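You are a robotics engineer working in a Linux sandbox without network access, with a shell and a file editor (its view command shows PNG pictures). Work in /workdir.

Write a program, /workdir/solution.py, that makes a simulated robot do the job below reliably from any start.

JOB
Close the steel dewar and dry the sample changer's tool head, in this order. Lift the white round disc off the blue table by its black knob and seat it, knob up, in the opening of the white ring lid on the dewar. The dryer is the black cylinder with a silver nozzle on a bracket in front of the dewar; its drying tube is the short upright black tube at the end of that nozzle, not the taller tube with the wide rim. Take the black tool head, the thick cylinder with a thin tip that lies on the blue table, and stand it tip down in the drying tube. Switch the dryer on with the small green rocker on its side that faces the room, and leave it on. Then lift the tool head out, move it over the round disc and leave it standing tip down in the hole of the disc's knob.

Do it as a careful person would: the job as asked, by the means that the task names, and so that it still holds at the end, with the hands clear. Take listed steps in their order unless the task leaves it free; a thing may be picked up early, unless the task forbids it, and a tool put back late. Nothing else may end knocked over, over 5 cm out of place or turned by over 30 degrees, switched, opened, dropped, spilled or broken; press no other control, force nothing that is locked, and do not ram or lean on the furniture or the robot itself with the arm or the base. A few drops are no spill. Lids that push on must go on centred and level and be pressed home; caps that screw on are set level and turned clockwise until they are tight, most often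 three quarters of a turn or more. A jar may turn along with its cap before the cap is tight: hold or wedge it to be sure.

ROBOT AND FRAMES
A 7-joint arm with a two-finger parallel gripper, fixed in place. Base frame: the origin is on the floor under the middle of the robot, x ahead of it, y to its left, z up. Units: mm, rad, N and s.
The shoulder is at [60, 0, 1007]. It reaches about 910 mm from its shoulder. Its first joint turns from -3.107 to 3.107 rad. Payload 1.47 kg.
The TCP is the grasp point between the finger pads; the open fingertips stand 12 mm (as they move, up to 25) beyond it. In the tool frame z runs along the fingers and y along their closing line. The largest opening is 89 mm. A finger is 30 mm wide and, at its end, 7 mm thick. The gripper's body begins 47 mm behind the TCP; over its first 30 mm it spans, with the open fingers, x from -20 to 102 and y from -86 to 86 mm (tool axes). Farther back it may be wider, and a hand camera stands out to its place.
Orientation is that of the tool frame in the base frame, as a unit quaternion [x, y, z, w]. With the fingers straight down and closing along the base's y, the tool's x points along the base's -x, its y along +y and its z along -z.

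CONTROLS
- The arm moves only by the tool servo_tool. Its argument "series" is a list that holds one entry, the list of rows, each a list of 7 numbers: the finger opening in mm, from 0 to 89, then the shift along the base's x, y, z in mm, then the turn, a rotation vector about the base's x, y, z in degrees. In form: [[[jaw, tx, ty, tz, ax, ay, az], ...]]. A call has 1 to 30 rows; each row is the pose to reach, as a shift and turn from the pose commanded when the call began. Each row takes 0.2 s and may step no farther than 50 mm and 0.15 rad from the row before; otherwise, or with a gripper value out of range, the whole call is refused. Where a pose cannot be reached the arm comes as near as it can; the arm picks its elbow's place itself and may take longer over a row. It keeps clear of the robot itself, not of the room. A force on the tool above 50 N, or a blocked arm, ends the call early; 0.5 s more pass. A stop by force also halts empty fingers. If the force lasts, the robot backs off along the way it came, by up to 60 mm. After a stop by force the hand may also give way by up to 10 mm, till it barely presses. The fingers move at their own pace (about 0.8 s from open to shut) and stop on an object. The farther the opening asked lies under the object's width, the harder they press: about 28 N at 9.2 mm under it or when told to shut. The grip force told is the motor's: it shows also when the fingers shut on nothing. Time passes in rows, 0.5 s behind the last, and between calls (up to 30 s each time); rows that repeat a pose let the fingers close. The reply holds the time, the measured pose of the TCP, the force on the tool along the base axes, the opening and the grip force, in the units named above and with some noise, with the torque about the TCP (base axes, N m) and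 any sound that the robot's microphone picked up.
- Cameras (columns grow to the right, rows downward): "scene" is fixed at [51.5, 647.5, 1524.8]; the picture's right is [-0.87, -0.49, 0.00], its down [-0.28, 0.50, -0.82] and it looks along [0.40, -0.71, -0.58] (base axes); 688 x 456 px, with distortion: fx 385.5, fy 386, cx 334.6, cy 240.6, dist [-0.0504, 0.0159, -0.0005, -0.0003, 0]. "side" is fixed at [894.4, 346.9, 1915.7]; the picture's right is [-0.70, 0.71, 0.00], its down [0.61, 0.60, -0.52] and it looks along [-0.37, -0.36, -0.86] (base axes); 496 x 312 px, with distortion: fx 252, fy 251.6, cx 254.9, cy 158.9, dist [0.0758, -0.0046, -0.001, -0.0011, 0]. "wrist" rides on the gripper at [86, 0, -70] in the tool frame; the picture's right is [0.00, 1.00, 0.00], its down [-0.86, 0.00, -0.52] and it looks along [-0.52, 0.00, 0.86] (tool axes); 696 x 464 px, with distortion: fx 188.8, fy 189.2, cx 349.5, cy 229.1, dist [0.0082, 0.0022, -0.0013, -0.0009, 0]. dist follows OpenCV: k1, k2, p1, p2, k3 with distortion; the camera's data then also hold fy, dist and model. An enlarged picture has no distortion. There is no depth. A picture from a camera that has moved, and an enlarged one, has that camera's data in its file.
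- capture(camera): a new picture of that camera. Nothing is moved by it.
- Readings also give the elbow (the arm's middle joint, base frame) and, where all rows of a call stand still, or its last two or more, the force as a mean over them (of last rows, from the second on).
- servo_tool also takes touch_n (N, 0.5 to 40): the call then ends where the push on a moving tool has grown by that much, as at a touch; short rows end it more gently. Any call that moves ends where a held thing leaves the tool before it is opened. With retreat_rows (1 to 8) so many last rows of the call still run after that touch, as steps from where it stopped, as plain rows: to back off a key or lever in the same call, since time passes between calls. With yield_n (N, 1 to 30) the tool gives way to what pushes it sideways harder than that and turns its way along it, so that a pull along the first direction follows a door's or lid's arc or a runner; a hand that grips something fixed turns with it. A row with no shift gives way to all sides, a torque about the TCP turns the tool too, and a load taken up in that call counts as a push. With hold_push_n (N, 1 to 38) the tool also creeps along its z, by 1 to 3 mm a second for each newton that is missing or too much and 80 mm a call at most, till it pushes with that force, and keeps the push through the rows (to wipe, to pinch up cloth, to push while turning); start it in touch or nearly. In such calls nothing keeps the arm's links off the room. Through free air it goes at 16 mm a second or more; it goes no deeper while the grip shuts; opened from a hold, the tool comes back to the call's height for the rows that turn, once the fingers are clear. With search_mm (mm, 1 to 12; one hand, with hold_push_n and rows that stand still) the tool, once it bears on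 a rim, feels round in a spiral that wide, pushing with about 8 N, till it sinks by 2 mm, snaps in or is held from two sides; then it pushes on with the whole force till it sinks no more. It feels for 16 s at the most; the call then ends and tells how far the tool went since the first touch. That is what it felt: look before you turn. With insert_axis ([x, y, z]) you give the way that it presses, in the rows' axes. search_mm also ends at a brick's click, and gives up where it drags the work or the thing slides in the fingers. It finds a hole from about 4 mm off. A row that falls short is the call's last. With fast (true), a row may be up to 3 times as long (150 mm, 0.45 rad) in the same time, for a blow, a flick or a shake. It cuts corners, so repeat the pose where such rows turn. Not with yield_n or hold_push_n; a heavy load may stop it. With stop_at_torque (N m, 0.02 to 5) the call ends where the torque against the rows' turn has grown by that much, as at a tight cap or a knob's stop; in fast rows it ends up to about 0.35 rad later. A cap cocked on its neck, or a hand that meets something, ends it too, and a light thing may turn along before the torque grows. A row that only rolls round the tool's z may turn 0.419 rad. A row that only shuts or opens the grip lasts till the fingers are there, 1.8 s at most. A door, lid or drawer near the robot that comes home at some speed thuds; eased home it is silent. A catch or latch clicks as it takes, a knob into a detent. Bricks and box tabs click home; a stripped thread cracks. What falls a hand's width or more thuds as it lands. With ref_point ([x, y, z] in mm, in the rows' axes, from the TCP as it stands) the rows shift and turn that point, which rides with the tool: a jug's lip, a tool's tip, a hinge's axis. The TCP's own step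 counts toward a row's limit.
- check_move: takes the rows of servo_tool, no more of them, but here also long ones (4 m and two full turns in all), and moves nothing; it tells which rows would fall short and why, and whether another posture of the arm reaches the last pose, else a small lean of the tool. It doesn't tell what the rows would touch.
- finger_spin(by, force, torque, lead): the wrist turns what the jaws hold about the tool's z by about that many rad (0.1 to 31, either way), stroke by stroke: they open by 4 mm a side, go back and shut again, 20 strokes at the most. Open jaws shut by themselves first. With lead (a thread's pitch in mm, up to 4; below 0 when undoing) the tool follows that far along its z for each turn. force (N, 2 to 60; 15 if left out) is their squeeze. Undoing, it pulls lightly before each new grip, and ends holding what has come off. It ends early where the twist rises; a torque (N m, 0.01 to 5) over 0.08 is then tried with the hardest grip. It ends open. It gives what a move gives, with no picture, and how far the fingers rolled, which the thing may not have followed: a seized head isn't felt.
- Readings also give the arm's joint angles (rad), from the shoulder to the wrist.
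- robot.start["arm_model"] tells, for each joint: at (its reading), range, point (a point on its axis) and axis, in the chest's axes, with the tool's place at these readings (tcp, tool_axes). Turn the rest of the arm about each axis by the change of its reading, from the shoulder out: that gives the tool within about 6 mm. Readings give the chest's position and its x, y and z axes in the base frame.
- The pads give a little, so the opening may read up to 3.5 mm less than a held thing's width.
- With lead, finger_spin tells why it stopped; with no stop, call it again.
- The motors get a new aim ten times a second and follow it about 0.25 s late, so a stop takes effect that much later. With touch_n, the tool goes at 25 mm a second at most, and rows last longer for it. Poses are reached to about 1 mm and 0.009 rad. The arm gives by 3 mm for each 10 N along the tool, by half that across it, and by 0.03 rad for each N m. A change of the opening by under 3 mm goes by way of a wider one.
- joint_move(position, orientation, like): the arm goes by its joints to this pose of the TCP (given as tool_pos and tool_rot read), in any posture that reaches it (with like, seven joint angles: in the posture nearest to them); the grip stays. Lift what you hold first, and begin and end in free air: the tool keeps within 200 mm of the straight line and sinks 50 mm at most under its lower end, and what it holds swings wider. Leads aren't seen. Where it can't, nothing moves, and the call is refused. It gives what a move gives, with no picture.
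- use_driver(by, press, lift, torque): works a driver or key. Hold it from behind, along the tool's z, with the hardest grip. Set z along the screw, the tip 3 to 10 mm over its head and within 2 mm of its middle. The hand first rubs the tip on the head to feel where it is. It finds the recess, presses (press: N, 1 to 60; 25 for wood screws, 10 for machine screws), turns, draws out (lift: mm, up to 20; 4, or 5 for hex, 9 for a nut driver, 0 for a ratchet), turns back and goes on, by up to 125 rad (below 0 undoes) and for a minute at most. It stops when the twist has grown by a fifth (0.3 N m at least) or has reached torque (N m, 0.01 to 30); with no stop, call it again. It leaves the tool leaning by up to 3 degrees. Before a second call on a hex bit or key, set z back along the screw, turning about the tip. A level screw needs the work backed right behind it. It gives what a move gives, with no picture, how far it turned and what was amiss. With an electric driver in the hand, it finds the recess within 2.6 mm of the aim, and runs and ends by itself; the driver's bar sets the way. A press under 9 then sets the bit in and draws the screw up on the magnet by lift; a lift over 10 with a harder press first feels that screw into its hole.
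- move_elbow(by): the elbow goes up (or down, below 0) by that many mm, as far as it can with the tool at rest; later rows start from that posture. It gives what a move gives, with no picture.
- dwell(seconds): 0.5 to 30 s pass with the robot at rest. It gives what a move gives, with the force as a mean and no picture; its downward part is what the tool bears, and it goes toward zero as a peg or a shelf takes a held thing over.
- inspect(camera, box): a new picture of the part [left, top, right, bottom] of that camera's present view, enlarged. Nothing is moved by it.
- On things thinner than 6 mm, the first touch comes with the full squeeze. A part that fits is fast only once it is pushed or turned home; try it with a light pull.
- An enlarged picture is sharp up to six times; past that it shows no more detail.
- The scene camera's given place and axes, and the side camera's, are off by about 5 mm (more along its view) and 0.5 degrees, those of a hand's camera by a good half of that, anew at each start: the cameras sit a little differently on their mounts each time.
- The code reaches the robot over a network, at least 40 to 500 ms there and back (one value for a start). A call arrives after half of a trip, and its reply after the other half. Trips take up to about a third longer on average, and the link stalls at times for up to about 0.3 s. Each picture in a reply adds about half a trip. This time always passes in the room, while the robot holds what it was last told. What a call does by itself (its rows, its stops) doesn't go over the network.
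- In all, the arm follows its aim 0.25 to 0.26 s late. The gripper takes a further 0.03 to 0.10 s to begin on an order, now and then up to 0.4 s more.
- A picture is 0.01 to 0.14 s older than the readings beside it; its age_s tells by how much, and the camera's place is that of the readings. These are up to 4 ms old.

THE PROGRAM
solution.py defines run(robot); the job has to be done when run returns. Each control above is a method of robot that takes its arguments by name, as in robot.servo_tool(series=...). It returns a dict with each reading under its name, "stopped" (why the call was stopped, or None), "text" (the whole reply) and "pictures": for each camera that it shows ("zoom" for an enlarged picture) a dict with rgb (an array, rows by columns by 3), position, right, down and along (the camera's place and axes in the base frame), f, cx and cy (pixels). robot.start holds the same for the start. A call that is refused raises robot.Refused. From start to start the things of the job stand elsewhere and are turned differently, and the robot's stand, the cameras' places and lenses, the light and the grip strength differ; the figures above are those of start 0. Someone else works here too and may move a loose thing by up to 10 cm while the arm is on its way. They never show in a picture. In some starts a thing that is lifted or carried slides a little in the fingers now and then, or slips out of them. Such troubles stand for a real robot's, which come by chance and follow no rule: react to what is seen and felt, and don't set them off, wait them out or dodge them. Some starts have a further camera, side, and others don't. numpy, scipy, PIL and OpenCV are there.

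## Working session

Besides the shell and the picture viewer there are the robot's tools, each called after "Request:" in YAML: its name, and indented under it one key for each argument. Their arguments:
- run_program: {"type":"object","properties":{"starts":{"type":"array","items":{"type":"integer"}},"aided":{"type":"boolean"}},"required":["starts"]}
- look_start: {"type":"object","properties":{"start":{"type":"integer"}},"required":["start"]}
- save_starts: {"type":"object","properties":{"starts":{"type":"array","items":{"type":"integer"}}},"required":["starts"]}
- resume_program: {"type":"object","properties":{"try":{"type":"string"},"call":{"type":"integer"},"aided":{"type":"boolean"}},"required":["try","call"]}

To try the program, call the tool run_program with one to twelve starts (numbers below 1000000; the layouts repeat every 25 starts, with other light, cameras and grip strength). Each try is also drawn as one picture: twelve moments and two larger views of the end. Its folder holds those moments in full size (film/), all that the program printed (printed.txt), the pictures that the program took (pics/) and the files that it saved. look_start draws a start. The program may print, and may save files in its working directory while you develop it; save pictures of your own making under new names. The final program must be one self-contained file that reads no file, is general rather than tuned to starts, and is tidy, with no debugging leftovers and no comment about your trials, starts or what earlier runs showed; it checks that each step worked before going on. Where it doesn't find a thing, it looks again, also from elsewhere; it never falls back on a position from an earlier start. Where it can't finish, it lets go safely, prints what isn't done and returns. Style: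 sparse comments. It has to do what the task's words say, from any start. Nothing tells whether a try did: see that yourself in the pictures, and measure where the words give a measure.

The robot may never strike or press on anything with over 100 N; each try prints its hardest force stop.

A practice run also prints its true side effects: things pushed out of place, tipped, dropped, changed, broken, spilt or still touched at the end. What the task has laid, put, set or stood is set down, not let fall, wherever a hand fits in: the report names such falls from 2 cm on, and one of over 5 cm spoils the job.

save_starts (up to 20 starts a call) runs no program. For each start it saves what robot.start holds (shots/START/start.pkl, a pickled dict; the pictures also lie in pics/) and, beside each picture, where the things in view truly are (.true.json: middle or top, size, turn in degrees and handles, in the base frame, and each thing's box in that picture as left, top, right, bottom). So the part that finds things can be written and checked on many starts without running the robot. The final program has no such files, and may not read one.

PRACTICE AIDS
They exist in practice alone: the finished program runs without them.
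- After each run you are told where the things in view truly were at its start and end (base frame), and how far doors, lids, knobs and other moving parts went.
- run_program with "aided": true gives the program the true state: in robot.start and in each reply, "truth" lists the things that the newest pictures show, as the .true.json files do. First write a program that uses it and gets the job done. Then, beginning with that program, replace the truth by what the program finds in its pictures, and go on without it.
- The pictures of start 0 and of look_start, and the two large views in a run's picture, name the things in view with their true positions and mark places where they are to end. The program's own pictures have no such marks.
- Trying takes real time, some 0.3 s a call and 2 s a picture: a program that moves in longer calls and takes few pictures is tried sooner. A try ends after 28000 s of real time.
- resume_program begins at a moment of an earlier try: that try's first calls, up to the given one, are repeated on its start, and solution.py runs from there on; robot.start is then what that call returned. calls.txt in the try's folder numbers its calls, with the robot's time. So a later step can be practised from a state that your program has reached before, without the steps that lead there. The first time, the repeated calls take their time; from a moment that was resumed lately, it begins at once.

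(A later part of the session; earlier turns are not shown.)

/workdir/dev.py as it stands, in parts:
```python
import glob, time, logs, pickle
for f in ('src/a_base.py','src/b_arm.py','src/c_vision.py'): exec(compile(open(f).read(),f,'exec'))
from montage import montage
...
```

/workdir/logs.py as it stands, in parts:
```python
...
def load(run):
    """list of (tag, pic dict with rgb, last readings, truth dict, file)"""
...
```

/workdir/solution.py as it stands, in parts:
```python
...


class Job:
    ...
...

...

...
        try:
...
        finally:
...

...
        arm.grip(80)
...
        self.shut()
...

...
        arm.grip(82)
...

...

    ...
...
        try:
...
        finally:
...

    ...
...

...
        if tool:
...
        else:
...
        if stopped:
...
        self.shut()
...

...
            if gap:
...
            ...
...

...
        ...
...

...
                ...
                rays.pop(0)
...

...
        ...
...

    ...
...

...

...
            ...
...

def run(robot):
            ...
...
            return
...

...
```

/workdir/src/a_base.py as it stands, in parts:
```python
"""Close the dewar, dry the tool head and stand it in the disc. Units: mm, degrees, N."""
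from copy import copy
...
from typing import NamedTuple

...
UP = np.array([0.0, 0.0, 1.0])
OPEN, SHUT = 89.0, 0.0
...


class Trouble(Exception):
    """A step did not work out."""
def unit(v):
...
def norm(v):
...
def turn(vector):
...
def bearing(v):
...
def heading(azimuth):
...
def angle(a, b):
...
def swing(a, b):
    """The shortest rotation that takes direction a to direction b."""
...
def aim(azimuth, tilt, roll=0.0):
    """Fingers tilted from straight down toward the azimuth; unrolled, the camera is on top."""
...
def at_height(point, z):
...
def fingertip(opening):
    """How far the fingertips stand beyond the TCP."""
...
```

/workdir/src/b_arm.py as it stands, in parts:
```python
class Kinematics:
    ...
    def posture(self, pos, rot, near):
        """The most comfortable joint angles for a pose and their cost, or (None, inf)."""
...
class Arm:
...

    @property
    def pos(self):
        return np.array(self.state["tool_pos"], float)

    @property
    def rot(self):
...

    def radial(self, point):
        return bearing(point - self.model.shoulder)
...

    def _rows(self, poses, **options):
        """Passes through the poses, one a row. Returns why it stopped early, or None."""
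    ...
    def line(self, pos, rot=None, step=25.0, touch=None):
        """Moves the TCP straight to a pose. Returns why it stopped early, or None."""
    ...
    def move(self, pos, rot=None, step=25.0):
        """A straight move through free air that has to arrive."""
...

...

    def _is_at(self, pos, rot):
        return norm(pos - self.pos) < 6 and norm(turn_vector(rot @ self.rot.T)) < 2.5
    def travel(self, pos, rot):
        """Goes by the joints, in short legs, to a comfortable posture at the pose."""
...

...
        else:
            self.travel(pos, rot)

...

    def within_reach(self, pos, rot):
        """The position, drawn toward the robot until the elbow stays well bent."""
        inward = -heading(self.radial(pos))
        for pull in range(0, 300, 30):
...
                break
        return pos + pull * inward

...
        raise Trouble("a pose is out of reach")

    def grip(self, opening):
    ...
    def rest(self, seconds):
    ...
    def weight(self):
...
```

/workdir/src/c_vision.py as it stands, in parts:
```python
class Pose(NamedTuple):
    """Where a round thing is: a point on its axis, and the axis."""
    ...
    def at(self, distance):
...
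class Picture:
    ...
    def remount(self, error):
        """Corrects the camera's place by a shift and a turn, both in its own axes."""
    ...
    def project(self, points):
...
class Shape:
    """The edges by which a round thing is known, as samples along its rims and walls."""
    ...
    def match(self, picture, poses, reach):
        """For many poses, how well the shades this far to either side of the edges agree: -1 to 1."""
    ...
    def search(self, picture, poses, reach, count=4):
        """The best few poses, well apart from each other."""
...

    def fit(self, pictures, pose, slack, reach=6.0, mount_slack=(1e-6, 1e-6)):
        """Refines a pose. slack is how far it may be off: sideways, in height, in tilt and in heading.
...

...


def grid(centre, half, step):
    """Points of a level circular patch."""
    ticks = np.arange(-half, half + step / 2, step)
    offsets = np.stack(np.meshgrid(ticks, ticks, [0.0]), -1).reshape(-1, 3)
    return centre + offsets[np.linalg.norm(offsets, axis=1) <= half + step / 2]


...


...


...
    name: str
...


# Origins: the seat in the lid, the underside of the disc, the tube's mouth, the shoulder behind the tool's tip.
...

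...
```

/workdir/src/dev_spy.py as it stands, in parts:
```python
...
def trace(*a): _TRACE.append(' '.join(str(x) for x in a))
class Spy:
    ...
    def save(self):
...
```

```bash
cd /workdir && python3 - <<'E'
s=open('src/b_arm.py').read()
s=s.replace('''    def within_reach(self, pos, rot):
        """The position, drawn toward the robot until the elbow stays well bent."""
        inward = -heading(self.radial(pos))
        for pull in range(0, 300, 30):
            q = self.model.posture(pos + pull * inward, rot, self.joints)[0]
            if q is not None and q[3] > 1.0:
                break
        return pos + pull * inward
''','''    def go(self, pos, rot, height=CLEAR):
        """Goes up, across over the furniture, and down."""
        if self.pos[2] < height - 50:
            self.move(self.within_reach(at_height(self.pos, height), self.rot))
        if pos[2] < height - 50:
            self.travel(self.within_reach(at_height(pos, height), rot), rot)
            self.move(pos, rot)
        else:
            self.travel(pos, rot)

    def reaches(self, pos, rot, bend=0.7):
        q = self.model.posture(pos, rot, self.joints)[0]
        return q is not None and q[3] > bend

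    def within_reach(self, pos, rot):
        """The position, drawn toward the robot until the elbow stays well bent."""
        inward = -heading(self.radial(pos))
        for pull in range(0, 300, 30):
            if self.reaches(pos + pull * inward, rot, bend=1.0):
                break
        return pos + pull * inward

    def leaned(self, pos, rot):
        """The orientation, leaned outward no more than it takes to reach the position."""
        for lean in range(0, 16, 2):
            leaned = swing(-UP, aim(self.radial(pos), lean)[:, 2]) @ rot
            if self.reaches(pos, leaned):
                return leaned
        raise Trouble("a pose is out of reach")
''')
s=s.replace('''    def radial(self, point):''','''    @property
    def holding(self):
        return self.jaw == SHUT and self.opening > 20

    def radial(self, point):''')
s=s.replace('''    def _rows(self''','''    def _rows(self''')
s=s.replace('''    def _is_at(self, pos, rot):''','''    def feel(self, shift, force, step=2.0):
        """Moves slowly by the shift, or until a touch. Returns whether it touched."""
        return bool(self.line(self.commanded[0] + shift, step=step, touch=force))

    def _is_at(self, pos, rot):''')
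open('src/b_arm.py','w').write(s)
s=open('src/a_base.py').read()
s=s.replace('OPEN, SHUT = 89.0, 0.0\n','''OPEN, SHUT = 89.0, 0.0
TABLE, SEAT, MOUTH = 800.0, 1008.0, 926.5  # heights of the table, the seat in the lid and the tube's mouth
CLEAR, CARRY = 1160.0, 1260.0  # heights at which the empty hand and the hand with the tool head cross the station
DISC_TOP, KNOB_TOP = 8.0, 31.0  # above the disc's underside
TIP, HEAD = 45.0, -121.0  # the tool head's tip and the place to grip it, along its axis from its shoulder
SLANT = 40.0  # between the fingers and the held tool head: the wrist camera then sees the tip
''')
open('src/a_base.py','w').write(s)

s=open('src/c_vision.py').read()
i=s.index('def grid(')
s=s[:i].rstrip('\n')+'''

    def best(self, picture, poses, reach, slack):
        """The best fitting pose near any of these and its quality, or (None, 0)."""
        fits = [self.fit([picture], pose, slack, reach + 1)[:2] for pose in self.search(picture, poses, reach)]
        return max(fits, key=lambda fit: fit[1], default=(None, 0.0))


def grid(centre, half, step):
    """Points of a level circular patch."""
    ticks = np.arange(-half, half + step / 2, step)
    offsets = np.stack(np.meshgrid(ticks, ticks, [0.0]), -1).reshape(-1, 3)
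    return centre + offsets[np.linalg.norm(offsets, axis=1) <= half + step / 2]


def combine(origins, axes):
    return Pose(np.repeat(origins, len(axes), 0), np.tile(axes, (len(origins), 1)))


def around(pose, half, step, spread=0):
    """Poses shifted up to half sideways and turned up to spread about the vertical."""
    axes = [turn(k * UP) @ pose.axis for k in np.arange(-spread, spread + 0.1, 0.75 * step)]
    return combine(grid(pose.origin, half, step), axes)


class Thing(NamedTuple):
    name: str
    sketch: Shape  # a few edges, for searching wide pictures
    shape: Shape
    step: float  # of that search
    span: tuple  # levels along the axis, and the radius round them, that a close-up has to show
    slack: tuple
    quality: float


# Origins: the seat in the lid, the underside of the disc, the tube's mouth, the shoulder behind the tool's tip.
ring, end, wall = Shape.ring, Shape.end, Shape.wall
KNOB_EDGES = ring(11.9, 35.8, 1, 32) + ring(31, 21.4, -1, 24) + ring(31, 10.5, 1, 16)
HEAD_EDGES = end(-139.5, 28, -1, (10, 30, 50)) + wall(-136, -109, 28, 8)
BODY_EDGES = end(-106, 28, 1, (50, 56, 62, 68)) + end(-95.6, 19.6, 1, (56, 63, 70)) + wall(-78, -5, 14.55, 14)
TIP_EDGES = end(-0.2, 14.55, 1, (34, 41, 48, 55)) + wall(18, 43, 5.7, 6) + end(45, 5.7, 1, (5, 20, 35, 50))
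NOT_BLACK, BLUE = (-0.5, 0, 1.5), (-1, 0, 1.15)

LID = Thing("ring lid", Shape(ring(-2.3, 84.6, 1, 16), ring(9.8, 157.2, -1, 20)),
            Shape(ring(-2.3, 84.6, 1, 60), ring(9.8, 157.2, -1, 60)), 10, ([5], 170), (20, 10, 0.01, 0.01), 0.6)
DISC = Thing("disc", Shape(ring(11.9, 35.8, 1, 12), ring(6.6, 95, -1, 20)),
             Shape(KNOB_EDGES, ring(6.6, 95, -1, 48)), 10, ([10], 110), (20, 5, 3, 0.01), 0.5)
TUBE = Thing("drying tube", Shape(ring(0, 14.5, 1, 12), ring(0, 19.8, 1, 12)),
             Shape(ring(0, 14.5, 1, 36), ring(0, 19.8, 1, 24)), 3, ([0], 60), (5, 0.5, 0.01, 0.01), 0.65)
TOOL = Thing("tool head",
             Shape(wall(-130, -112, 28, 2), end(-106, 28, 1, [50]), wall(-82, -8, 14.55, 6), end(0, 14.55, 1, [45]),
                   wall(22, 36, 5.7, 2), end(45, 5.7, 1, [10]), tone=BLUE),
             Shape(HEAD_EDGES, BODY_EDGES, TIP_EDGES, tone=NOT_BLACK), 8, ([-130, 40], 45), (10, 1, 0.3, 10), 0.6)
KNOB = Shape(KNOB_EDGES)
STANDING_TOOL = Shape(HEAD_EDGES, BODY_EDGES, tone=NOT_BLACK)
HELD_TOOL = Shape(BODY_EDGES, TIP_EDGES, tone=NOT_BLACK)


def green_patch(picture):
    """The line of sight to the largest green patch and its height as an angle, or None."""
    red, green, blue = cv2.split(cv2.GaussianBlur(picture.rgb, (0, 0), 1))
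    mask = (green > 1.45 * red + 8) & (green > 1.15 * blue + 2)
    boxes = cv2.connectedComponentsWithStats(mask.astype(np.uint8))[2][1:]
    if not len(boxes) or boxes[:, 4].max() < 40:
        return None
    box = boxes[boxes[:, 4].argmax()]
    middle = box[:2] + (box[2:4] - 1) / 2
    return unit(np.r_[(middle - picture.middle) / picture.focal, 1] @ picture.axes), box[3] / picture.focal[1]


class Eye:
    """The wrist camera."""

    def __init__(self, robot, arm):
        self.robot, self.arm = robot, arm
        self.lens = Picture(robot.start["pictures"]["wrist"])
        self.place, self.axes = (self.lens.eye - arm.pos) @ arm.rot, self.lens.axes @ arm.rot
        self.error = np.zeros(6)

    def face(self, target, side, tilt, distance):
        """Takes the camera to where it sees the target above the fingers."""
        rot = aim(self.arm.radial(target) + side, tilt)
        pos = target - rot @ (distance * unit(self.axes[2] - 0.14 * self.axes[1]) + self.place)
        self.arm.go(self.arm.within_reach(at_height(pos, max(pos[2], CLEAR - 45)), rot), rot)

    def wide(self):
        return Picture(self.robot.capture(camera="wrist")["pictures"]["wrist"]).remount(self.error)

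    def zoom(self, pose, levels, radius):
        """A close-up of everything within the radius of these levels on a pose's axis."""
        lens = self.lens
        lens.eye, lens.axes = self.arm.pos + self.arm.rot @ self.place, self.axes @ self.arm.rot.T
        offsets = radius * np.vstack([lens.axes[:2], -lens.axes[:2]])
        pixels = lens.project(np.vstack([pose.at(level) + offsets for level in levels]))
        corner = np.array(lens.rgb.shape[1::-1]) - 1
        box = np.r_[np.clip(pixels.min(0), 0, corner - 40), np.clip(pixels.max(0), 40, corner)]
        reply = self.robot.inspect(camera="wrist", box=box.astype(int).tolist())
        return Picture(reply["pictures"]["zoom"]).remount(self.error)

    def measure(self, thing, rough, half=18):
        """The thing's pose from a close-up, or None if it is not near the rough pose."""
        step = 0.3 * thing.step
        poses = around(rough, half, step, 12 * (thing is TOOL))
        pose, quality = thing.shape.best(self.zoom(rough, *thing.span), poses, step, thing.slack)
        return pose if quality > thing.quality else None

    def locate(self, thing, hints):
        """Searches round the hinted poses, then all round the robot, each time from another side."""
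        sweep = [hints[-1]._replace(origin=at_height(self.arm.model.shoulder + 560 * heading(k), hints[-1].origin[2]))
                 for k in (45, 0, 90, -45, -90)]
        for hint, (side, tilt) in zip(hints + hints[-1:] + sweep, cycle([(0, 35), (-25, 42), (25, 28)])):
            self.face(hint.origin, side, tilt, 320)
            poses = around(hint, 240, thing.step, 180 * (thing is TOOL))
            for rough in thing.sketch.search(self.wide(), poses, 0.85 * thing.step):
                pose = self.measure(thing, rough)
                if pose:
                    return pose
        raise Trouble(f"the {thing.name} is not to be found")

    def calibrate(self, lid):
        """Views the lid from four sides, which gives its place and the camera's true mounting."""
        self.error, pictures = np.zeros(6), []
        for side, tilt in ((0, 35), (-70, 35), (0, 8), (70, 35)):
            self.face(lid.origin, side, tilt, 270)
            pictures.append(self.zoom(lid, *LID.span))
        lid, quality, error = LID.shape.fit(pictures, lid, (20, 0.1, 0.01, 0.01), 8, (5, 0.5))
        if quality < LID.quality:
            raise Trouble("the views of the ring lid do not agree")
        self.error = error
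        return Pose(at_height(lid.origin, SEAT))

    def held_disc(self):
        rough = Pose(self.arm.pos + self.arm.rot[:, 2] * (fingertip(self.arm.opening) + DISC_TOP), -self.arm.rot[:, 2])
        pose, quality = KNOB.best(self.zoom(rough, [15], 60), around(rough, 15, 2), 2, (10, 2, 2, 0.01))
        if quality < 0.4:
            raise Trouble("the disc is not seen in the fingers")
        return pose

    def held_tool(self):
        pos, rot = self.arm.pos, self.arm.rot
        slant, x, z = np.mgrid[6:62:1.5, -18:31:3, -12:43:3].reshape(3, -1)
        axes = np.c_[np.sin(np.radians(slant)), 0 * slant, np.cos(np.radians(slant))] @ rot.T
        poses = Pose(pos + np.c_[x, 0 * x, z] @ rot.T - HEAD * axes, axes)
        picture = self.zoom(Pose(pos, rot @ turn([0, SLANT, 0])[:, 2]), [15, 190], 35)
        pose, quality = HELD_TOOL.best(picture, poses, 2.5, (20, 20, 10, 10))
        if quality < 0.65:
            raise Trouble("the tool head is not seen in the fingers")
        return pose

    def standing_tool(self, hole):
        """The pose of the tool head if it stands in the hole, else None."""
        poses = combine(grid(hole, 8, 4), unit(grid(-140 * UP, 28, 3.5)))
        pose, quality = STANDING_TOOL.best(self.zoom(Pose(hole), [0, 130], 45), poses, 2.5, (4, 2, 10, 10))
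        return pose if quality > 0.6 and norm(pose.origin - hole) < 14 else None
'''
open('src/c_vision.py','w').write(s)
s=open('src/a_base.py').read()
s=s.replace('from copy import copy\n','from copy import copy\nfrom itertools import cycle\n')
open('src/a_base.py','w').write(s)
E
cat > src/d_job.py <<'E'


def lying(place, azimuth):
    """The tool head on the table: it rests on its thick end and its tip."""
    return Pose(at_height(place, TABLE + 16), aim(azimuth, 83)[:, 2])


class Job:
    def __init__(self, robot):
        self.robot = robot
        self.arm = Arm(robot)
        self.eye = Eye(robot, self.arm)
        self.lid = self.tube = self.knob = self.along_table = None
        self.disc_hints, self.tool_hints = [], []
        self.tool_hole = None  # the hole in which the tool head may be standing
        self.taken_at = None  # the hand's pose when it shut on what it holds

    def sightings(self, thing, height):
        """Where the first pictures seem to show a thing, the likeliest place first."""
        poses = Pose(grid(at_height(self.arm.model.shoulder, height), 820, thing.step))
        scores = [thing.sketch.match(Picture(data), poses, 0.9 * thing.step)
                  for data in self.robot.start["pictures"].values()]
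        return [Pose(poses.origin[score.argmax()]) for score in sorted(scores, key=np.max, reverse=True)]

    def survey(self):
        rough = self.eye.locate(LID, self.sightings(LID, SEAT))
        self.lid = self.eye.calibrate(Pose(at_height(rough.origin, SEAT))).origin
        disc = self.eye.locate(DISC, self.sightings(DISC, TABLE))
        self.along_table = bearing(disc.origin - self.lid)
        self.disc_hints = [disc]
        self.tool_hints = [lying(self.lid + 600 * heading(self.along_table), 0)]
        tube = self.eye.locate(TUBE, [Pose(at_height(self.lid + 450 * heading(self.along_table + 150), MOUTH))])
        self.eye.face(tube.origin, -20, 40, 240)
        tube = self.eye.measure(TUBE, tube, half=6)
        if tube is None:
            raise Trouble("the drying tube is not where it was first seen")
        self.tube = tube.origin

    def seat_disc(self):
        arm = self.arm
        if not arm.holding:
            self.take_disc(self.eye.locate(DISC, self.disc_hints))
        try:
            self.lay_disc()
        finally:
            below = Pose(at_height(arm.pos, TABLE))
            self.disc_hints = [Pose(self.lid), below] if norm((arm.pos - self.lid)[:2]) < 280 else [below]
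        self.eye.face(self.lid, 0, 30, 250)
        disc = self.eye.measure(DISC, Pose(self.lid))
        if disc is None or norm(disc.origin - self.lid) > 4 or angle(disc.axis, UP) > 2:
            raise Trouble("the disc does not lie in its seat")
        self.knob = at_height(disc.origin, SEAT + KNOB_TOP)

    def take_disc(self, disc):
        """The knob is a cone that holds only at its foot, so the fingertips go down onto the disc."""
        arm, tips = self.arm, fingertip(80)
        self.disc_hints = [disc] + self.disc_hints[-1:]
        outward = disc.origin - self.lid
        rot = aim(bearing(outward) if norm(outward) > 200 else arm.radial(disc.origin), 0)
        rot = arm.leaned(disc.at(DISC_TOP + tips), rot)
        arm.go(arm.within_reach(disc.at(DISC_TOP + tips + 90), rot), rot)
        arm.grip(80)
        disc = self.eye.measure(DISC, disc)
        if disc is None:
            raise Trouble("the disc is no longer where it was")
        grasp = disc.origin + DISC_TOP * UP - tips * rot[:, 2]
        arm.move(arm.within_reach(grasp + 45 * UP, rot))
        arm.move(grasp + 28 * UP, step=10)
        touched = arm.feel(-36 * UP, 3, step=3)
        there = self.eye.measure(DISC, disc, half=6)
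        if not touched or there is None or norm((there.origin - disc.origin)[:2]) > 4 or arm.pos[2] > grasp[2] + 6:
            raise Trouble("the knob is not between the fingers")
        arm.line(arm.commanded[0] - 2 * UP)
        self.shut()
        arm.move(arm.pos + 20 * UP, step=4)
        if not 66 < arm.opening < 76 or arm.weight() < 1.2:
            arm.feel(-22 * UP, 3)
            arm.grip(OPEN)
            raise Trouble("the knob slid out of the fingers")

    def lay_disc(self):
        arm = self.arm
        level = aim(bearing(arm.rot[:, 0]), 0)
        if arm.pos[2] < SEAT:
            arm.move(self.beside_dewar(arm.pos), step=10)
            arm.move(self.beside_dewar(arm.within_reach(at_height(arm.pos, SEAT + 80), level)), level, step=15)
        arm.move(arm.within_reach(self.lid + 80 * UP, level), level, step=15)
        arm.move(self.lid + 52 * UP, arm.leaned(self.lid + 52 * UP, level), step=10)
        held = (self.eye.held_disc().origin - arm.pos) @ arm.rot
        rot = arm.leaned(self.lid - level @ held, level)
        seated = self.lid - rot @ held
        arm.move(seated + 14 * UP, rot, step=5)
        arm.feel(-22 * UP, 4)
        if arm.pos[2] > seated[2] + 12:
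            arm.move(arm.pos + 15 * UP, step=5)
            raise Trouble("the disc met something above its seat")
        arm.grip(82)
        arm.move(arm.within_reach(arm.pos + 40 * UP, rot), step=10)
        arm.grip(OPEN)

    def beside_dewar(self, pos):
        """The nearest place at which the held disc can rise past the dewar's flange."""
        outward = at_height(pos - self.lid, 0)
        return pos + max(0.0, 360 - norm(outward)) * unit(outward)

    def shut(self):
        self.arm.grip(SHUT)
        self.taken_at = self.arm.pos, self.arm.rot

    def stand_tool_in_tube(self):
        self.stand_tool(self.tube)

    def stand_tool_in_knob(self):
        self.stand_tool(self.knob)

    def stand_tool(self, hole):
        if not self.arm.holding:
            self.take_tool()
        try:
            self.insert_tool(hole)
        finally:
            self.tool_hints = self.tool_hints[-1:]
        if self.eye.standing_tool(hole) is None:
            raise Trouble("the tool head does not stand in the hole")

    def upright_grasp(self, hole):
        return aim(self.arm.radial(hole) - 20, SLANT, 180)

    def stand_back(self, hole, rot):
        """A place behind the tool head in a hole, from which the camera sees all of it."""
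        return hole - HEAD * UP - 35 * rot[:, 2] - 45 * heading(bearing(rot[:, 2]))

    def take_tool(self):
        arm, tool = self.arm, None
        if self.tool_hole is not None:
            rot = self.upright_grasp(self.tool_hole)
            arm.go(self.stand_back(self.tool_hole, rot), rot, CARRY)
            tool = self.eye.standing_tool(self.tool_hole)
        if tool:
            rot = swing(-UP, tool.axis) @ rot
            stopped = arm.line(tool.at(HEAD) - 5 * rot[:, 2], rot, step=10, touch=5)
        else:
            stopped = self.reach_lying_tool()
        if stopped:
            raise Trouble("the fingers met something on their way to the tool head")
        self.shut()
        if not 50 < arm.opening < 62:
            arm.grip(OPEN)
            raise Trouble("the fingers missed the tool head's thick end")
        arm.move(arm.pos + 60 * UP, step=6)
        if not arm.holding or arm.weight() < 1.8:
            raise Trouble("the tool head did not come up with the hand")

    def reach_lying_tool(self):
        arm = self.arm
        tool = self.eye.locate(TOOL, self.tool_hints)
        self.tool_hints = [lying(tool.origin, 0)]
        for gap in (80, 0):
            rot = aim(bearing(tool.axis), 83 - SLANT)
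            grasp = tool.at(HEAD) - (5 + gap) * rot[:, 2]
            if gap:
                arm.go(grasp, rot)
            elif arm.line(grasp, rot, step=10, touch=5):
                return True
            before, tool = tool, self.eye.measure(TOOL, tool, half=9)
            if tool is None or norm(tool.at(HEAD) - before.at(HEAD)) > 8:
                raise Trouble("the tool head is no longer where it was")
        return False

    def insert_tool(self, hole):
        arm = self.arm
        rot = self.upright_grasp(hole)
        arm.go(arm.within_reach(at_height(hole, CARRY), rot), rot, CARRY)
        for _ in range(4):
            tool = self.eye.held_tool()
            upright = swing(tool.axis, -UP)
            rot, inserted = upright @ arm.rot, hole + upright @ (arm.pos - tool.origin)
            hover = arm.within_reach(inserted + (TIP + 55) * UP, rot)
            if angle(tool.axis, -UP) < 1.5 and norm(hover - arm.pos) < 10:
                break
            arm.move(hover, rot, step=15)
        arm.move(inserted + (TIP + 10) * UP, rot, step=10)
        arm.feel(-(TIP + 18) * UP, 4, step=3)
        if arm.pos[2] > inserted[2] + 12:
            raise Trouble("the tool head's tip missed the hole")
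        self.tool_hole = hole
        arm.grip(OPEN)
        arm.rest(1)
        arm.move(arm.pos - 30 * rot[:, 2] - 45 * heading(bearing(rot[:, 2])), step=15)

    def find_rocker(self, rot, tips):
        """Triangulates the green rocker from two places in front of the dryer."""
        guess = at_height(self.tube + 160 * heading(self.along_table + 10), MOUTH - 65)
        back, rays = -heading(bearing(rot[:, 2])), []
        for out, up in ((110, 160), (100, 20), (130, 90), (70, 120)):
            self.arm.go(guess + out * back + up * UP - tips, rot, CLEAR if not rays else TABLE)
            picture = self.eye.zoom(Pose(guess), [0], 90)
            patch = green_patch(picture)
            if patch:
                rays.append((np.eye(3) - np.outer(patch[0], patch[0]), picture.eye))
            if len(rays) == 2:
                rocker = np.linalg.solve(sum(a for a, _ in rays), sum(a @ eye for a, eye in rays))
                if all(norm(a @ (rocker - eye)) < 4 for a, eye in rays) and norm(rocker - guess) < 90:
                    return rocker
                rays.pop(0)
        raise Trouble("the green rocker is not to be found")

    def switch_on(self):
        """Presses the rocker's upper half, marked I, with the edge of the shut fingers."""
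        arm = self.arm
        facing = bearing(self.lid - self.tube) - 58
        rot, inward = aim(facing - 12, 55), heading(facing)
        tips = rot @ [15, 0, fingertip(SHUT)]
        arm.move(arm.within_reach(at_height(arm.pos, CLEAR), arm.rot))
        arm.grip(SHUT)
        rocker = self.find_rocker(rot, tips)
        ready = rocker + 6 * UP - 70 * inward - tips
        arm.move(ready, rot)
        before = green_patch(self.eye.zoom(Pose(rocker), [0], 45))
        arm.move(ready + 54 * inward)
        arm.heard = ""
        arm.feel(24 * inward, 6, step=1.5)
        arm.move(ready)
        after = green_patch(self.eye.zoom(Pose(rocker), [0], 45))
        arm.move(ready - 20 * inward + 200 * UP)
        arm.grip(OPEN)
        if "click" not in arm.heard and not (before and after and after[1] > 1.08 * before[1]):
            raise Trouble("the rocker did not tip over")
        arm.rest(10)

    def clear_hand(self):
        self.arm.move(self.arm.pos - 60 * heading(bearing(self.arm.rot[:, 2])) + 40 * UP)

    def recover(self):
        """Leaves the hand empty and free, unless it still holds its load."""
        arm = self.arm
        arm.rest(1)
        if not arm.holding:
            arm.grip(OPEN)
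            arm.line(arm.pos - 50 * arm.rot[:, 2], step=10)

    def put_back(self):
        """Sets a held thing down where it was taken up, and lifts the hand."""
        arm = self.arm
        if arm.holding:
            pos, rot = self.taken_at
            arm.go(arm.within_reach(pos + 100 * UP, rot), rot, CARRY)
            arm.move(pos + 60 * UP)
            arm.feel(-70 * UP, 4, step=3)
        self.arm.grip(OPEN)
        arm.move(arm.pos - 50 * arm.rot[:, 2], step=10)

    def attempt(self, step, tries=6):
        for _ in range(tries):
            try:
                step()
                return True
            except (Trouble, self.robot.Refused) as trouble:
                print(f"{step.__name__.replace('_', ' ')}: {trouble}")
                self.recover()
        return False


def run(robot):
    job = Job(robot)
    steps = [job.survey, job.seat_disc, job.stand_tool_in_tube, job.switch_on, job.stand_tool_in_knob, job.clear_hand]
    for done, step in enumerate(steps):
        if not job.attempt(step):
            job.attempt(job.put_back, tries=1)
            print("Not done:", ", ".join(step.__name__.replace("_", " ") for step in steps[done:]))
            return
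    print("The dewar is closed, the dryer is on and the tool head stands in the disc's knob.")
E
cat > src/dev_wrap.py <<'E'

import sys as _sys, time as _time, traceback as _tb
def _r(v): return np.round(np.asarray(v, float), 1).tolist()
def _instrument():
    best = Shape.best
    def traced(self, picture, poses, reach, slack):
        pose, q = best(self, picture, poses, reach, slack)
        trace('      BEST %s q=%.2f' % (_sys._getframe(1).f_code.co_name, q), *([] if pose is None else [_r(pose.origin), 'tilt %.1f az %.0f' % (min(angle(pose.axis, UP), angle(pose.axis, -UP)), bearing(pose.axis))]))
        return pose, q
    Shape.best = traced
    def wrap_method(cls, name):
        f = getattr(cls, name)
        def g(self, *a, **k):
            old = self.robot.tag; self.robot.tag = name + ('-' + a[0].name.split()[-1] if a and isinstance(a[0], Thing) else '')
            if name not in ('measure', 'held_tool', 'held_disc', 'standing_tool'): trace('>>', self.robot.tag)
            try:
                out = f(self, *a, **k)
                if name == 'calibrate': trace('      CAL', _r(out.origin), np.round(self.error, 2).tolist(), self.robot.truth.get('ring lid seat', {}).get('top'))
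                if name == 'find_rocker': trace('      ROCKER', _r(out), self.robot.truth.get('dryer switch', {}).get('centre'))
                return out
            except Exception as e:
                if cls is Job and name in ('survey', 'seat_disc', 'stand_tool', 'switch_on', 'clear_hand', 'put_back'): trace('!! %s after call %d: %s' % (name, self.robot.n, e))
                raise
            finally: self.robot.tag = old
        g.__name__ = name
        setattr(cls, name, g)
    for n in ('locate', 'measure', 'calibrate', 'held_tool', 'held_disc', 'standing_tool'): wrap_method(Eye, n)
    for n in ('survey', 'seat_disc', 'take_disc', 'lay_disc', 'stand_tool', 'take_tool', 'insert_tool', 'switch_on', 'find_rocker', 'clear_hand', 'recover', 'put_back'): wrap_method(Job, n)
_instrument()
_run = run
def run(robot):
    robot = Spy(robot)
    try: _run(robot)
    finally: robot.save()
E
cat > mk.sh <<'E'
# sh mk.sh dev | final
cd /workdir
if [ "$1" = final ]; then cat src/a_base.py src/b_arm.py src/c_vision.py src/d_job.py > solution.py
else cat src/a_base.py src/b_arm.py src/c_vision.py src/d_job.py src/dev_spy.py src/dev_wrap.py > solution.py; fi
python3 -c "import ast;ast.parse(open('/workdir/solution.py').read())" && wc -l solution.py
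E
sh mk.sh dev; python3 -c "import solution"
```

```text
893 solution.py
```

Request:
run_program:
  starts: [0,9]
  aided: true

```text
start 0: the program ran to its end; ended at 311 s after 163 calls; force stops 0; side effects: none; picture: runs/018_start0/film.png
truly, at the start (base frame, mm): round disc middle [680.0, 203.0, 815.0], turned 91.0 degrees; ring lid seat top [679.0, -218.0, 1008.0], turned -90.0 degrees; tool head middle [652.0, 422.0, 825.0], turned -90.0 degrees; drying tube top [435.0, -604.0, 882.0], turned -90.0 degrees; disc port top [680.0, 203.0, 786.0], turned 91.0 degrees
truly, at the end (base frame, mm): round disc middle [679.0, -218.0, 1023.0], turned 91.0 degrees; ring lid seat top [679.0, -218.0, 1008.0], turned -90.0 degrees; tool head middle [677.0, -217.0, 1086.0], turned -28.0 degrees; drying tube top [435.0, -604.0, 882.0], turned -90.0 degrees; dryer switch middle [397.0, -448.0, 863.0], turned to -12.0 degrees (shut 12.0, open -12.0); disc port top [679.0, -218.0, 994.0], turned 91.0 degrees; ring lid middle [679.0, -218.0, 1005.0], turned -90.0 degrees; cream cable tag middle [668.0, -54.0, 834.0], turned to -0.0 degrees (shut -70.0, open 70.0); blue sample puck middle [715.0, -284.0, 862.0], turned -90.0 degrees; yellow cable tag middle [681.0, -48.0, 825.0], turned to 0.0 degrees (shut -70.0, open 70.0)
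truly, parts that move: cream cable tag turns from -70 (shut) to 70 (open) degrees: -0 at the start, -0 to -0 on the way, -0 at the end; yellow cable tag turns from -70 (shut) to 70 (open) degrees: 0 at the start, 0 to 0 on the way, 0 at the end; dryer switch turns from 12 (shut) to -12 (open) degrees: 12 at the start, -12 to 12 on the way, -12 at the end; left mirror knob turns from -150 (shut) to 150 (open) degrees: 0 at the start, 0 to 0 on the way, 0 at the end; right mirror knob turns from -150 (shut) to 150 (open) degrees: 40 at the start, 40 to 40 on the way, 40 at the end; red stop button slides from 0 (shut) to 5 (open) mm: 0 at the start, 0 to 0 on the way, 0 at the end; goniometer turntable turns from -16 (shut) to 16 (open) degrees: 0 at the start, 0 to 0 on the way, 0 at the end
switch on: the rocker did not tip over
switch on: the rocker did not tip over
switch on: the rocker did not tip over
The dewar is closed, the dryer is on and the tool head stands in the disc's knob.

start 9: the program ran to its end; ended at 231 s after 129 calls; force stops 0; side effects: none; picture: runs/018_start9/film.png
truly, at the start (base frame, mm): round disc middle [271.0, 550.0, 815.0], turned 157.0 degrees; ring lid seat top [528.0, 291.0, 1008.0], turned -45.0 degrees; tool head middle [56.0, 724.0, 825.0], turned -45.0 degrees; drying tube top [628.0, -154.0, 882.0], turned -45.0 degrees; disc port top [271.0, 550.0, 786.0], turned 157.0 degrees
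truly, at the end (base frame, mm): round disc middle [528.0, 291.0, 1023.0], turned 157.0 degrees; ring lid seat top [528.0, 291.0, 1008.0], turned -45.0 degrees; tool head middle [525.0, 290.0, 1086.0], turned 23.0 degrees; drying tube top [628.0, -154.0, 882.0], turned -45.0 degrees; dryer switch middle [491.0, -71.0, 863.0], turned to -12.0 degrees (shut 12.0, open -12.0); disc port top [528.0, 291.0, 994.0], turned 157.0 degrees; ring lid middle [528.0, 291.0, 1005.0], turned -45.0 degrees; blue sample puck middle [600.0, 270.0, 862.0], turned -45.0 degrees
truly, parts that move: yellow cable tag turns from -70 (shut) to 70 (open) degrees: 0 at the start, 0 to 0 on the way, 0 at the end; dryer switch turns from 12 (shut) to -12 (open) degrees: 12 at the start, -12 to 12 on the way, -12 at the end; right mirror knob turns from -150 (shut) to 150 (open) degrees: 40 at the start, 40 to 40 on the way, 40 at the end; cream cable tag turns from -70 (shut) to 70 (open) degrees: -0 at the start, -0 to -0 on the way, -0 at the end; red stop button slides from 0 (shut) to 5 (open) mm: 0 at the start, 0 to 0 on the way, 0 at the end; goniometer turntable turns from -16 (shut) to 16 (open) degrees: 0 at the start, 0 to 0 on the way, 0 at the end; left mirror knob turns from -150 (shut) to 150 (open) degrees: 0 at the start, 0 to 0 on the way, 0 at the end
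switch on: the rocker did not tip over
The dewar is closed, the dryer is on and the tool head stands in the disc's knob.
```

```bash
cd /workdir && cat > tr.py <<'E'
import sys,re
# tr.py run [from-pattern [lines]] : compact trace
L=open('runs/'+sys.argv[1]+'/trace.txt').read().splitlines()
if len(sys.argv)>2:
    k=[i for i,l in enumerate(L) if re.search(sys.argv[2],l)]; k=k[0] if k else 0
    L=L[max(0,k-int(sys.argv[4]) if len(sys.argv)>4 else k):k+(int(sys.argv[3]) if len(sys.argv)>3 else 40)]
for l in L:
    l=re.sub(r' q=\[.*?\]','',l).replace('stopped in row','STOP').replace('the force on the tool changed by as much as was asked; the commanded po','touch').replace(', ',' ')
    print(l[:170])
E
python3 tr.py 018_start0 | head -175
```

```text
>> survey
>> locate-lid
#1 joint t=6 p=[599.6 -196.8 1214.1] F=[-0.7 -0.5 0.1] o=88.8  
#2 capture locate-lid | round disc [680.0 203.0 815.0] t0 y91.0 | tool head [652.0 422.0 825.0] t83 y-90.0
#3 inspect measure-lid | round disc [680.0 203.0 815.0] t0 y91.0 | tool head [652.0 422.0 825.0] t83 y-90.0
      BEST measure q=0.84 [679.3 -216.1 1009.3] tilt 0.0 az -177
>> calibrate
#4 joint t=8 p=[598.3 -187.1 1165.0] F=[0.0 -0.5 0.2] o=88.8  
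#5 inspect calibrate | round disc [680.0 203.0 815.0] t0 y91.0 | tool head [652.0 422.0 825.0] t83 y-90.0
#6 joint t=13 p=[619.3 -118.3 1165.5] F=[1.0 0.1 0.5] o=88.8  
#7 inspect calibrate | round disc [680.0 203.0 815.0] t0 y91.0 | tool head [652.0 422.0 825.0] t83 y-90.0
#8 joint t=17 p=[589.3 -184.5 1186.8] F=[-1.1 -0.3 -0.3] o=88.8  
#9 inspect calibrate | round disc [680.0 203.0 815.0] t0 y91.0 | tool head [652.0 422.0 825.0] t83 y-90.0
#10 joint t=21 p=[571.6 -256.4 1165.0] F=[-0.1 -0.1 -0.2] o=88.8  
#11 inspect calibrate | round disc [680.0 203.0 815.0] t0 y91.0 | tool head [652.0 422.0 825.0] t83 y-90.0
      CAL [678.4 -218.0 1008.0] [1.74 -2.35 0.87 -0.41 0.06 0.12] [679.0 -218.0 1008.0]
>> locate-disc
#12 joint t=26 p=[628.7 -53.3 1126.6] F=[0.2 1.3 1.2] o=88.8  
#13 joint t=28 p=[578.1 169.8 1115.2] F=[-0.3 -0.4 -0.1] o=88.8  
#14 capture locate-disc | round disc [680.0 203.0 815.0] t0 y91.0 | tool head [652.0 422.0 825.0] t83 y-90.0
#15 inspect measure-disc | round disc [680.0 203.0 815.0] t0 y91.0 | tool head [652.0 422.0 825.0] t83 y-90.0
      BEST measure q=1.00 [679.3 202.5 800.2] tilt 0.3 az 43
>> locate-tube
#16 joint t=31 p=[613.1 -197.3 1127.3] F=[0.3 0.0 -0.5] o=88.8  
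#17 joint t=33 p=[401.1 -525.1 1132.6] F=[-0.2 0.1 0.1] o=88.8  
#18 capture locate-tube | round disc [680.0 203.0 815.0] t0 y91.0 | tool head [652.0 422.0 825.0] t83 y-90.0
#19 inspect measure-tube | round disc [680.0 203.0 815.0] t0 y91.0 | tool head [652.0 422.0 825.0] t83 y-90.0
      BEST measure q=0.88 [434.2 -603.7 926.8] tilt 0.0 az 113
#20 joint t=36 p=[416.4 -513.9 1114.5] F=[0.5 0.5 -0.2] o=88.8  
#21 inspect measure-tube | round disc [680.0 203.0 815.0] t0 y91.0 | tool head [652.0 422.0 825.0] t83 y-90.0
      BEST measure q=0.90 [434.6 -603.8 927.1] tilt 0.0 az 109
>> seat_disc
>> locate-disc
#22 joint t=40 p=[618.2 -190.4 1114.3] F=[-0.9 0.0 -0.3] o=88.8  
#23 joint t=42 p=[588.6 172.1 1114.7] F=[0.0 0.9 0.2] o=88.8  
#24 capture locate-disc | round disc [680.0 203.0 815.0] t0 y91.0 | tool head [652.0 422.0 825.0] t83 y-90.0
#25 inspect measure-disc | round disc [680.0 203.0 815.0] t0 y91.0 | tool head [652.0 422.0 825.0] t83 y-90.0
      BEST measure q=1.00 [679.2 202.4 800.4] tilt 0.3 az 35
>> take_disc
#26 joint t=49 p=[566.0 164.8 1160.1] F=[-0.1 0.1 0.8] o=88.8  
#27 servo t=52 p=[680.6 199.8 914.6] F=[0.0 0.4 -0.1] o=88.8  
#28 servo t=54 p=[680.1 200.8 914.4] F=[-0.1 -0.1 -0.4] o=79.8  
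#29 inspect measure-disc | round disc [680.0 203.0 815.0] t0 y91.0 | tool head [652.0 422.0 825.0] t83 y-90.0
      BEST measure q=0.98 [679.7 203.2 800.3] tilt 0.1 az 57
#30 servo t=56 p=[679.4 202.7 869.6] F=[0.6 0.9 0.1] o=79.8  
#31 servo t=57 p=[679.8 203.9 851.6] F=[0.2 -0.5 0.7] o=79.8  
#32 servo t=60 p=[680.6 203.2 823.6] F=[0.5 0.4 0.6] o=79.8 STOP 13: touch 
#33 inspect measure-disc | round disc [680.0 203.0 815.0] t0 y91.0 | tool head [652.0 422.0 825.0] t83 y-90.0
      BEST measure q=0.70 [679.9 203.8 800.2] tilt 0.7 az 85
#34 servo t=62 p=[680.2 203.4 823.5] F=[-0.5 -0.3 2.4] o=80.5  
#35 servo t=63 p=[680.9 203.8 826.3] F=[-1.9 0.1 5.7] o=70.9  
#36 servo t=66 p=[679.7 203.8 846.1] F=[0.1 0.4 -2.6] o=70.9  
#37 dwell t=67 p=[679.8 203.8 845.8] F=[-1.0 0.3 -2.4] o=70.9  
>> lay_disc
#38 servo t=68 p=[678.4 204.4 845.1] F=[0.3 0.9 -2.5] o=70.9  
#39 servo t=73 p=[621.0 186.4 1087.5] F=[-0.3 0.7 -2.8] o=70.9  
#40 servo t=80 p=[620.0 -198.8 1089.0] F=[-0.7 -0.8 -3.2] o=70.9  
#41 servo t=83 p=[677.0 -219.2 1059.7] F=[0.3 -0.7 -1.5] o=70.9  
#42 inspect held_disc | round disc [677.0 -220.0 1047.0] t4 y91.0 | tool head [652.0 422.0 825.0] t83 y-90.0
      BEST held_disc q=0.57 [678.8 -216.7 1032.8] tilt 4.7 az -180
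#43 servo t=86 p=[675.2 -221.4 1048.3] F=[-0.1 0.6 -2.3] o=70.9  
#44 servo t=87 p=[676.8 -219.6 1042.4] F=[-0.8 0.1 -2.1] o=70.9 STOP 6: touchs 
#45 servo t=88 p=[677.1 -220.5 1043.1] F=[-0.4 0.2 0.5] o=81.5  
#46 servo t=92 p=[619.4 -199.6 1083.0] F=[0.2 -0.4 -0.4] o=81.5  
#47 servo t=93 p=[619.2 -199.9 1083.9] F=[0.2 0.5 -0.3] o=88.5  
#48 servo t=95 p=[561.6 -179.3 1163.3] F=[-0.5 -0.3 0.7] o=88.8  
#49 joint t=98 p=[612.7 -194.8 1151.4] F=[0.5 -0.8 0.6] o=88.4  
#50 inspect measure-disc | round disc [679.0 -218.0 1023.0] t0 y91.0 | tool head [652.0 422.0 825.0] t83 y-90.0
      BEST measure q=0.93 [679.1 -217.8 1007.8] tilt 0.5 az 26
>> stand_tool
>> take_tool
>> locate-head
#51 joint t=101 p=[597.4 333.2 1114.6] F=[-0.7 0.3 -0.1] o=88.9  
#52 capture locate-head | round disc [679.0 -218.0 1023.0] t0 y91.0 | tool head [652.0 422.0 825.0] t83 y-90.0
#53 inspect measure-head | round disc [679.0 -218.0 1023.0] t0 y91.0 | tool head [652.0 422.0 825.0] t83 y-90.0
      BEST measure q=0.78 [691.2 445.9 815.8] tilt 82.9 az 32
#54 joint t=108 p=[539.7 352.0 1160.3] F=[0.3 -0.2 -0.8] o=88.5  
#55 servo t=111 p=[539.0 351.8 894.7] F=[-0.2 -0.9 0.4] o=89.0  
#56 inspect measure-head | round disc [679.0 -218.0 1023.0] t0 y91.0 | tool head [652.0 422.0 825.0] t83 y-90.0
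      BEST measure q=0.78 [691.5 446.6 815.4] tilt 82.9 az 32
#57 servo t=116 p=[587.0 382.1 833.2] F=[0.2 0.3 0.0] o=88.6  
#58 inspect measure-head | round disc [679.0 -218.0 1023.0] t0 y91.0 | tool head [652.0 422.0 825.0] t83 y-90.0
      BEST measure q=0.66 [691.9 446.6 815.3] tilt 83.0 az 32
#59 servo t=118 p=[587.0 381.6 833.1] F=[0.0 1.2 0.4] o=56.1  
#60 servo t=121 p=[586.1 381.7 893.2] F=[0.0 0.5 -3.5] o=56.1  
#61 dwell t=122 p=[586.2 381.8 893.1] F=[-0.5 -0.6 -4.3] o=56.1  
>> insert_tool
#62 servo t=127 p=[585.7 380.9 1257.8] F=[-0.6 0.4 -4.7] o=56.1  
#63 joint t=131 p=[712.7 -137.1 1257.7] F=[0.5 0.3 -4.9] o=56.1  
#64 joint_move REFUSED it found no way there; nothing moved
#65 servo t=139 p=[555.0 -460.9 1257.2] F=[-0.8 0.1 -4.9] o=56.1  
#66 servo t=143 p=[418.8 -578.4 1260.1] F=[-0.9 -0.5 -4.6] o=56.1  
#67 inspect held_tool | round disc [679.0 -218.0 1023.0] t0 y91.0 | tool head [418.0 -578.0 1182.0] t0 y-67.0
      BEST held_tool q=0.93 [418.8 -580.7 1136.3] tilt 1.0 az -76
#68 servo t=147 p=[434.3 -603.3 1150.9] F=[0.5 -0.9 -4.4] o=56.1  
#69 inspect held_tool | round disc [679.0 -218.0 1023.0] t0 y91.0 | tool head [433.0 -601.0 1073.0] t1 y-67.0
      BEST held_tool q=0.94 [434.1 -602.7 1027.4] tilt 0.3 az 105
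#70 servo t=151 p=[433.3 -604.8 1106.3] F=[0.4 0.1 -4.0] o=56.1  
#71 servo t=156 p=[434.3 -602.8 1053.0] F=[0.1 -0.2 -1.6] o=56.1 STOP 22: touch 
#72 servo t=158 p=[434.2 -604.1 1052.0] F=[-0.5 -0.7 -0.6] o=88.5  
#73 dwell t=160 p=[434.1 -604.1 1051.9] F=[-0.5 0.5 -0.1] o=88.5  
#74 servo t=162 p=[420.7 -542.3 1073.0] F=[-0.6 -0.6 0.4] o=88.5  
#75 inspect standing_tool | round disc [679.0 -218.0 1023.0] t0 y91.0 | tool head [434.0 -601.0 975.0] t0 y-67.0
      BEST standing_tool q=0.97 [434.4 -602.1 928.8] tilt 0.2 az 130
>> switch_on
#76 servo t=164 p=[421.5 -542.6 1157.9] F=[0.4 0.0 -0.2] o=88.5  
#77 servo t=166 p=[421.7 -542.7 1158.5] F=[0.1 -0.3 -0.5] o=0.0  
>> find_rocker
#78 joint t=169 p=[271.6 -416.8 1160.4] F=[-0.2 -0.4 0.0] o=0.0  
#79 servo t=171 p=[270.8 -417.6 1022.7] F=[-0.3 -0.4 1.1] o=0.0  
#80 inspect find_rocker | round disc [679.0 -218.0 1023.0] t0 y91.0 | tool head [434.0 -601.0 975.0] t0 y-67.0
#81 joint t=173 p=[281.6 -418.8 882.6] F=[-0.5 0.4 -0.6] o=0.0  
#82 inspect find_rocker | round disc [679.0 -218.0 1023.0] t0 y91.0 | tool head [434.0 -601.0 975.0] t0 y-67.0
      ROCKER [399.3 -448.1 861.8] [397.0 -448.0 863.0]
#83 servo t=174 p=[301.6 -442.1 871.0] F=[-1.0 0.0 -1.1] o=0.0  
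#84 inspect switch_on | round disc [679.0 -218.0 1023.0] t0 y91.0 | tool head [434.0 -601.0 975.0] t0 y-67.0
#85 servo t=176 p=[356.5 -442.8 870.7] F=[-0.3 0.0 -0.6] o=0.0  
#86 servo t=179 p=[364.4 -442.7 868.2] F=[-1.3 -0.4 -0.9] o=0.0 STOP 11: touch 
#87 servo t=180 p=[302.0 -441.0 869.8] F=[0.2 -0.9 0.1] o=0.0  
#88 inspect switch_on | round disc [679.0 -218.0 1023.0] t0 y91.0 | tool head [434.0 -601.0 975.0] t0 y-67.0
#89 servo t=183 p=[281.6 -441.1 1069.9] F=[0.9 0.6 0.5] o=0.0  
#90 servo t=185 p=[281.8 -441.1 1069.7] F=[0.1 0.3 -0.3] o=88.3  
!! switch_on after call 90: the rocker did not tip over
>> recover
#91 dwell t=186 p=[281.8 -441.1 1069.7] F=[0.1 -0.2 -0.5] o=88.3  
#92 servo t=188 p=[281.8 -441.1 1069.7] F=[-0.6 0.2 0.4] o=88.3  
#93 servo t=189 p=[242.1 -429.3 1100.1] F=[-0.2 0.1 -1.2] o=88.3  
>> switch_on
#94 servo t=191 p=[244.9 -428.2 1161.0] F=[-0.4 -0.5 -0.3] o=88.3  
#95 servo t=193 p=[244.9 -428.4 1160.2] F=[0.5 -0.1 0.2] o=0.3  
>> find_rocker
#96 joint t=194 p=[271.9 -417.0 1159.8] F=[0.7 0.0 0.3] o=0.3  
#97 servo t=196 p=[271.4 -416.8 1021.6] F=[-0.8 0.0 -0.2] o=0.3  
#98 inspect find_rocker | round disc [679.0 -218.0 1023.0] t0 y91.0 | tool head [434.0 -601.0 975.0] t0 y-67.0
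#99 joint t=198 p=[281.1 -418.5 883.2] F=[0.4 0.2 0.3] o=0.3  
#100 inspect find_rocker | round disc [679.0 -218.0 1023.0] t0 y91.0 | tool head [434.0 -601.0 975.0] t0 y-67.0
      ROCKER [399.8 -448.5 860.7] [397.0 -448.0 863.0]
#101 servo t=200 p=[303.6 -441.6 870.8] F=[0.7 -0.5 -0.3] o=0.3  
#102 inspect switch_on | round disc [679.0 -218.0 1023.0] t0 y91.0 | tool head [434.0 -601.0 975.0] t0 y-67.0
#103 servo t=201 p=[356.3 -442.4 868.7] F=[0.6 0.7 0.1] o=0.3  
#104 servo t=204 p=[364.6 -442.1 867.9] F=[-1.7 0.2 -0.4] o=0.3 STOP 11: touch 
#105 servo t=206 p=[302.7 -441.6 871.8] F=[-0.7 -0.4 0.2] o=0.3  
#106 inspect switch_on | round disc [679.0 -218.0 1023.0] t0 y91.0 | tool head [434.0 -601.0 975.0] t0 y-67.0
#107 servo t=208 p=[284.0 -443.9 1069.2] F=[-0.2 -1.0 -1.0] o=0.3  
#108 servo t=210 p=[284.3 -444.1 1069.5] F=[-0.3 -0.2 0.0] o=88.9  
!! switch_on after call 108: the rocker did not tip over
>> recover
#109 dwell t=212 p=[284.3 -444.1 1069.5] F=[-0.4 0.0 -0.1] o=88.9  
#110 servo t=213 p=[284.3 -444.1 1069.5] F=[-0.1 0.1 1.1] o=88.9  
#111 servo t=214 p=[245.1 -435.6 1099.0] F=[0.8 0.9 -0.1] o=88.9  
>> switch_on
#112 servo t=216 p=[245.7 -437.2 1161.4] F=[0.4 0.5 -0.1] o=88.9  
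#113 servo t=218 p=[246.0 -437.2 1161.3] F=[0.0 0.0 -0.7] o=0.0  
>> find_rocker
#114 joint t=220 p=[271.4 -416.9 1159.7] F=[0.6 -1.1 -0.6] o=0.0  
#115 servo t=222 p=[272.2 -417.6 1022.8] F=[0.2 0.1 0.0] o=0.0  
#116 inspect find_rocker | round disc [679.0 -218.0 1023.0] t0 y91.0 | tool head [434.0 -601.0 975.0] t0 y-67.0
#117 joint t=224 p=[281.7 -419.4 882.5] F=[1.0 0.6 0.8] o=0.0  
#118 inspect find_rocker | round disc [679.0 -218.0 1023.0] t0 y91.0 | tool head [434.0 -601.0 975.0] t0 y-67.0
      ROCKER [399.4 -448.6 861.4] [397.0 -448.0 863.0]
#119 servo t=225 p=[301.0 -441.9 870.3] F=[0.5 0.8 0.5] o=0.0  
#120 inspect switch_on | round disc [679.0 -218.0 1023.0] t0 y91.0 | tool head [434.0 -601.0 975.0] t0 y-67.0
#121 servo t=226 p=[356.3 -442.7 869.7] F=[-0.4 0.7 -0.9] o=0.0  
#122 servo t=229 p=[364.2 -442.5 869.0] F=[-1.8 0.3 -0.2] o=0.0 STOP 10: touch 
#123 servo t=230 p=[304.3 -441.9 869.8] F=[0.6 0.5 0.2] o=0.0  
#124 inspect switch_on | round disc [679.0 -218.0 1023.0] t0 y91.0 | tool head [434.0 -601.0 975.0] t0 y-67.0
#125 servo t=233 p=[282.8 -440.3 1068.5] F=[-0.9 -0.6 0.7] o=0.0  
#126 servo t=235 p=[282.9 -440.5 1068.5] F=[-0.3 0.3 -0.1] o=88.7  
!! switch_on after call 126: the rocker did not tip over
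>> recover
#127 dwell t=237 p=[282.9 -440.5 1068.5] F=[0.0 0.3 -0.4] o=88.7  
#128 servo t=238 p=[282.9 -440.5 1068.5] F=[0.0 -0.2 -0.2] o=88.7  
#129 servo t=239 p=[244.8 -430.9 1097.1] F=[0.7 0.1 0.4] o=88.7  
>> switch_on
#130 servo t=241 p=[244.3 -429.2 1161.0] F=[0.2 -0.1 -0.7] o=88.7  
```

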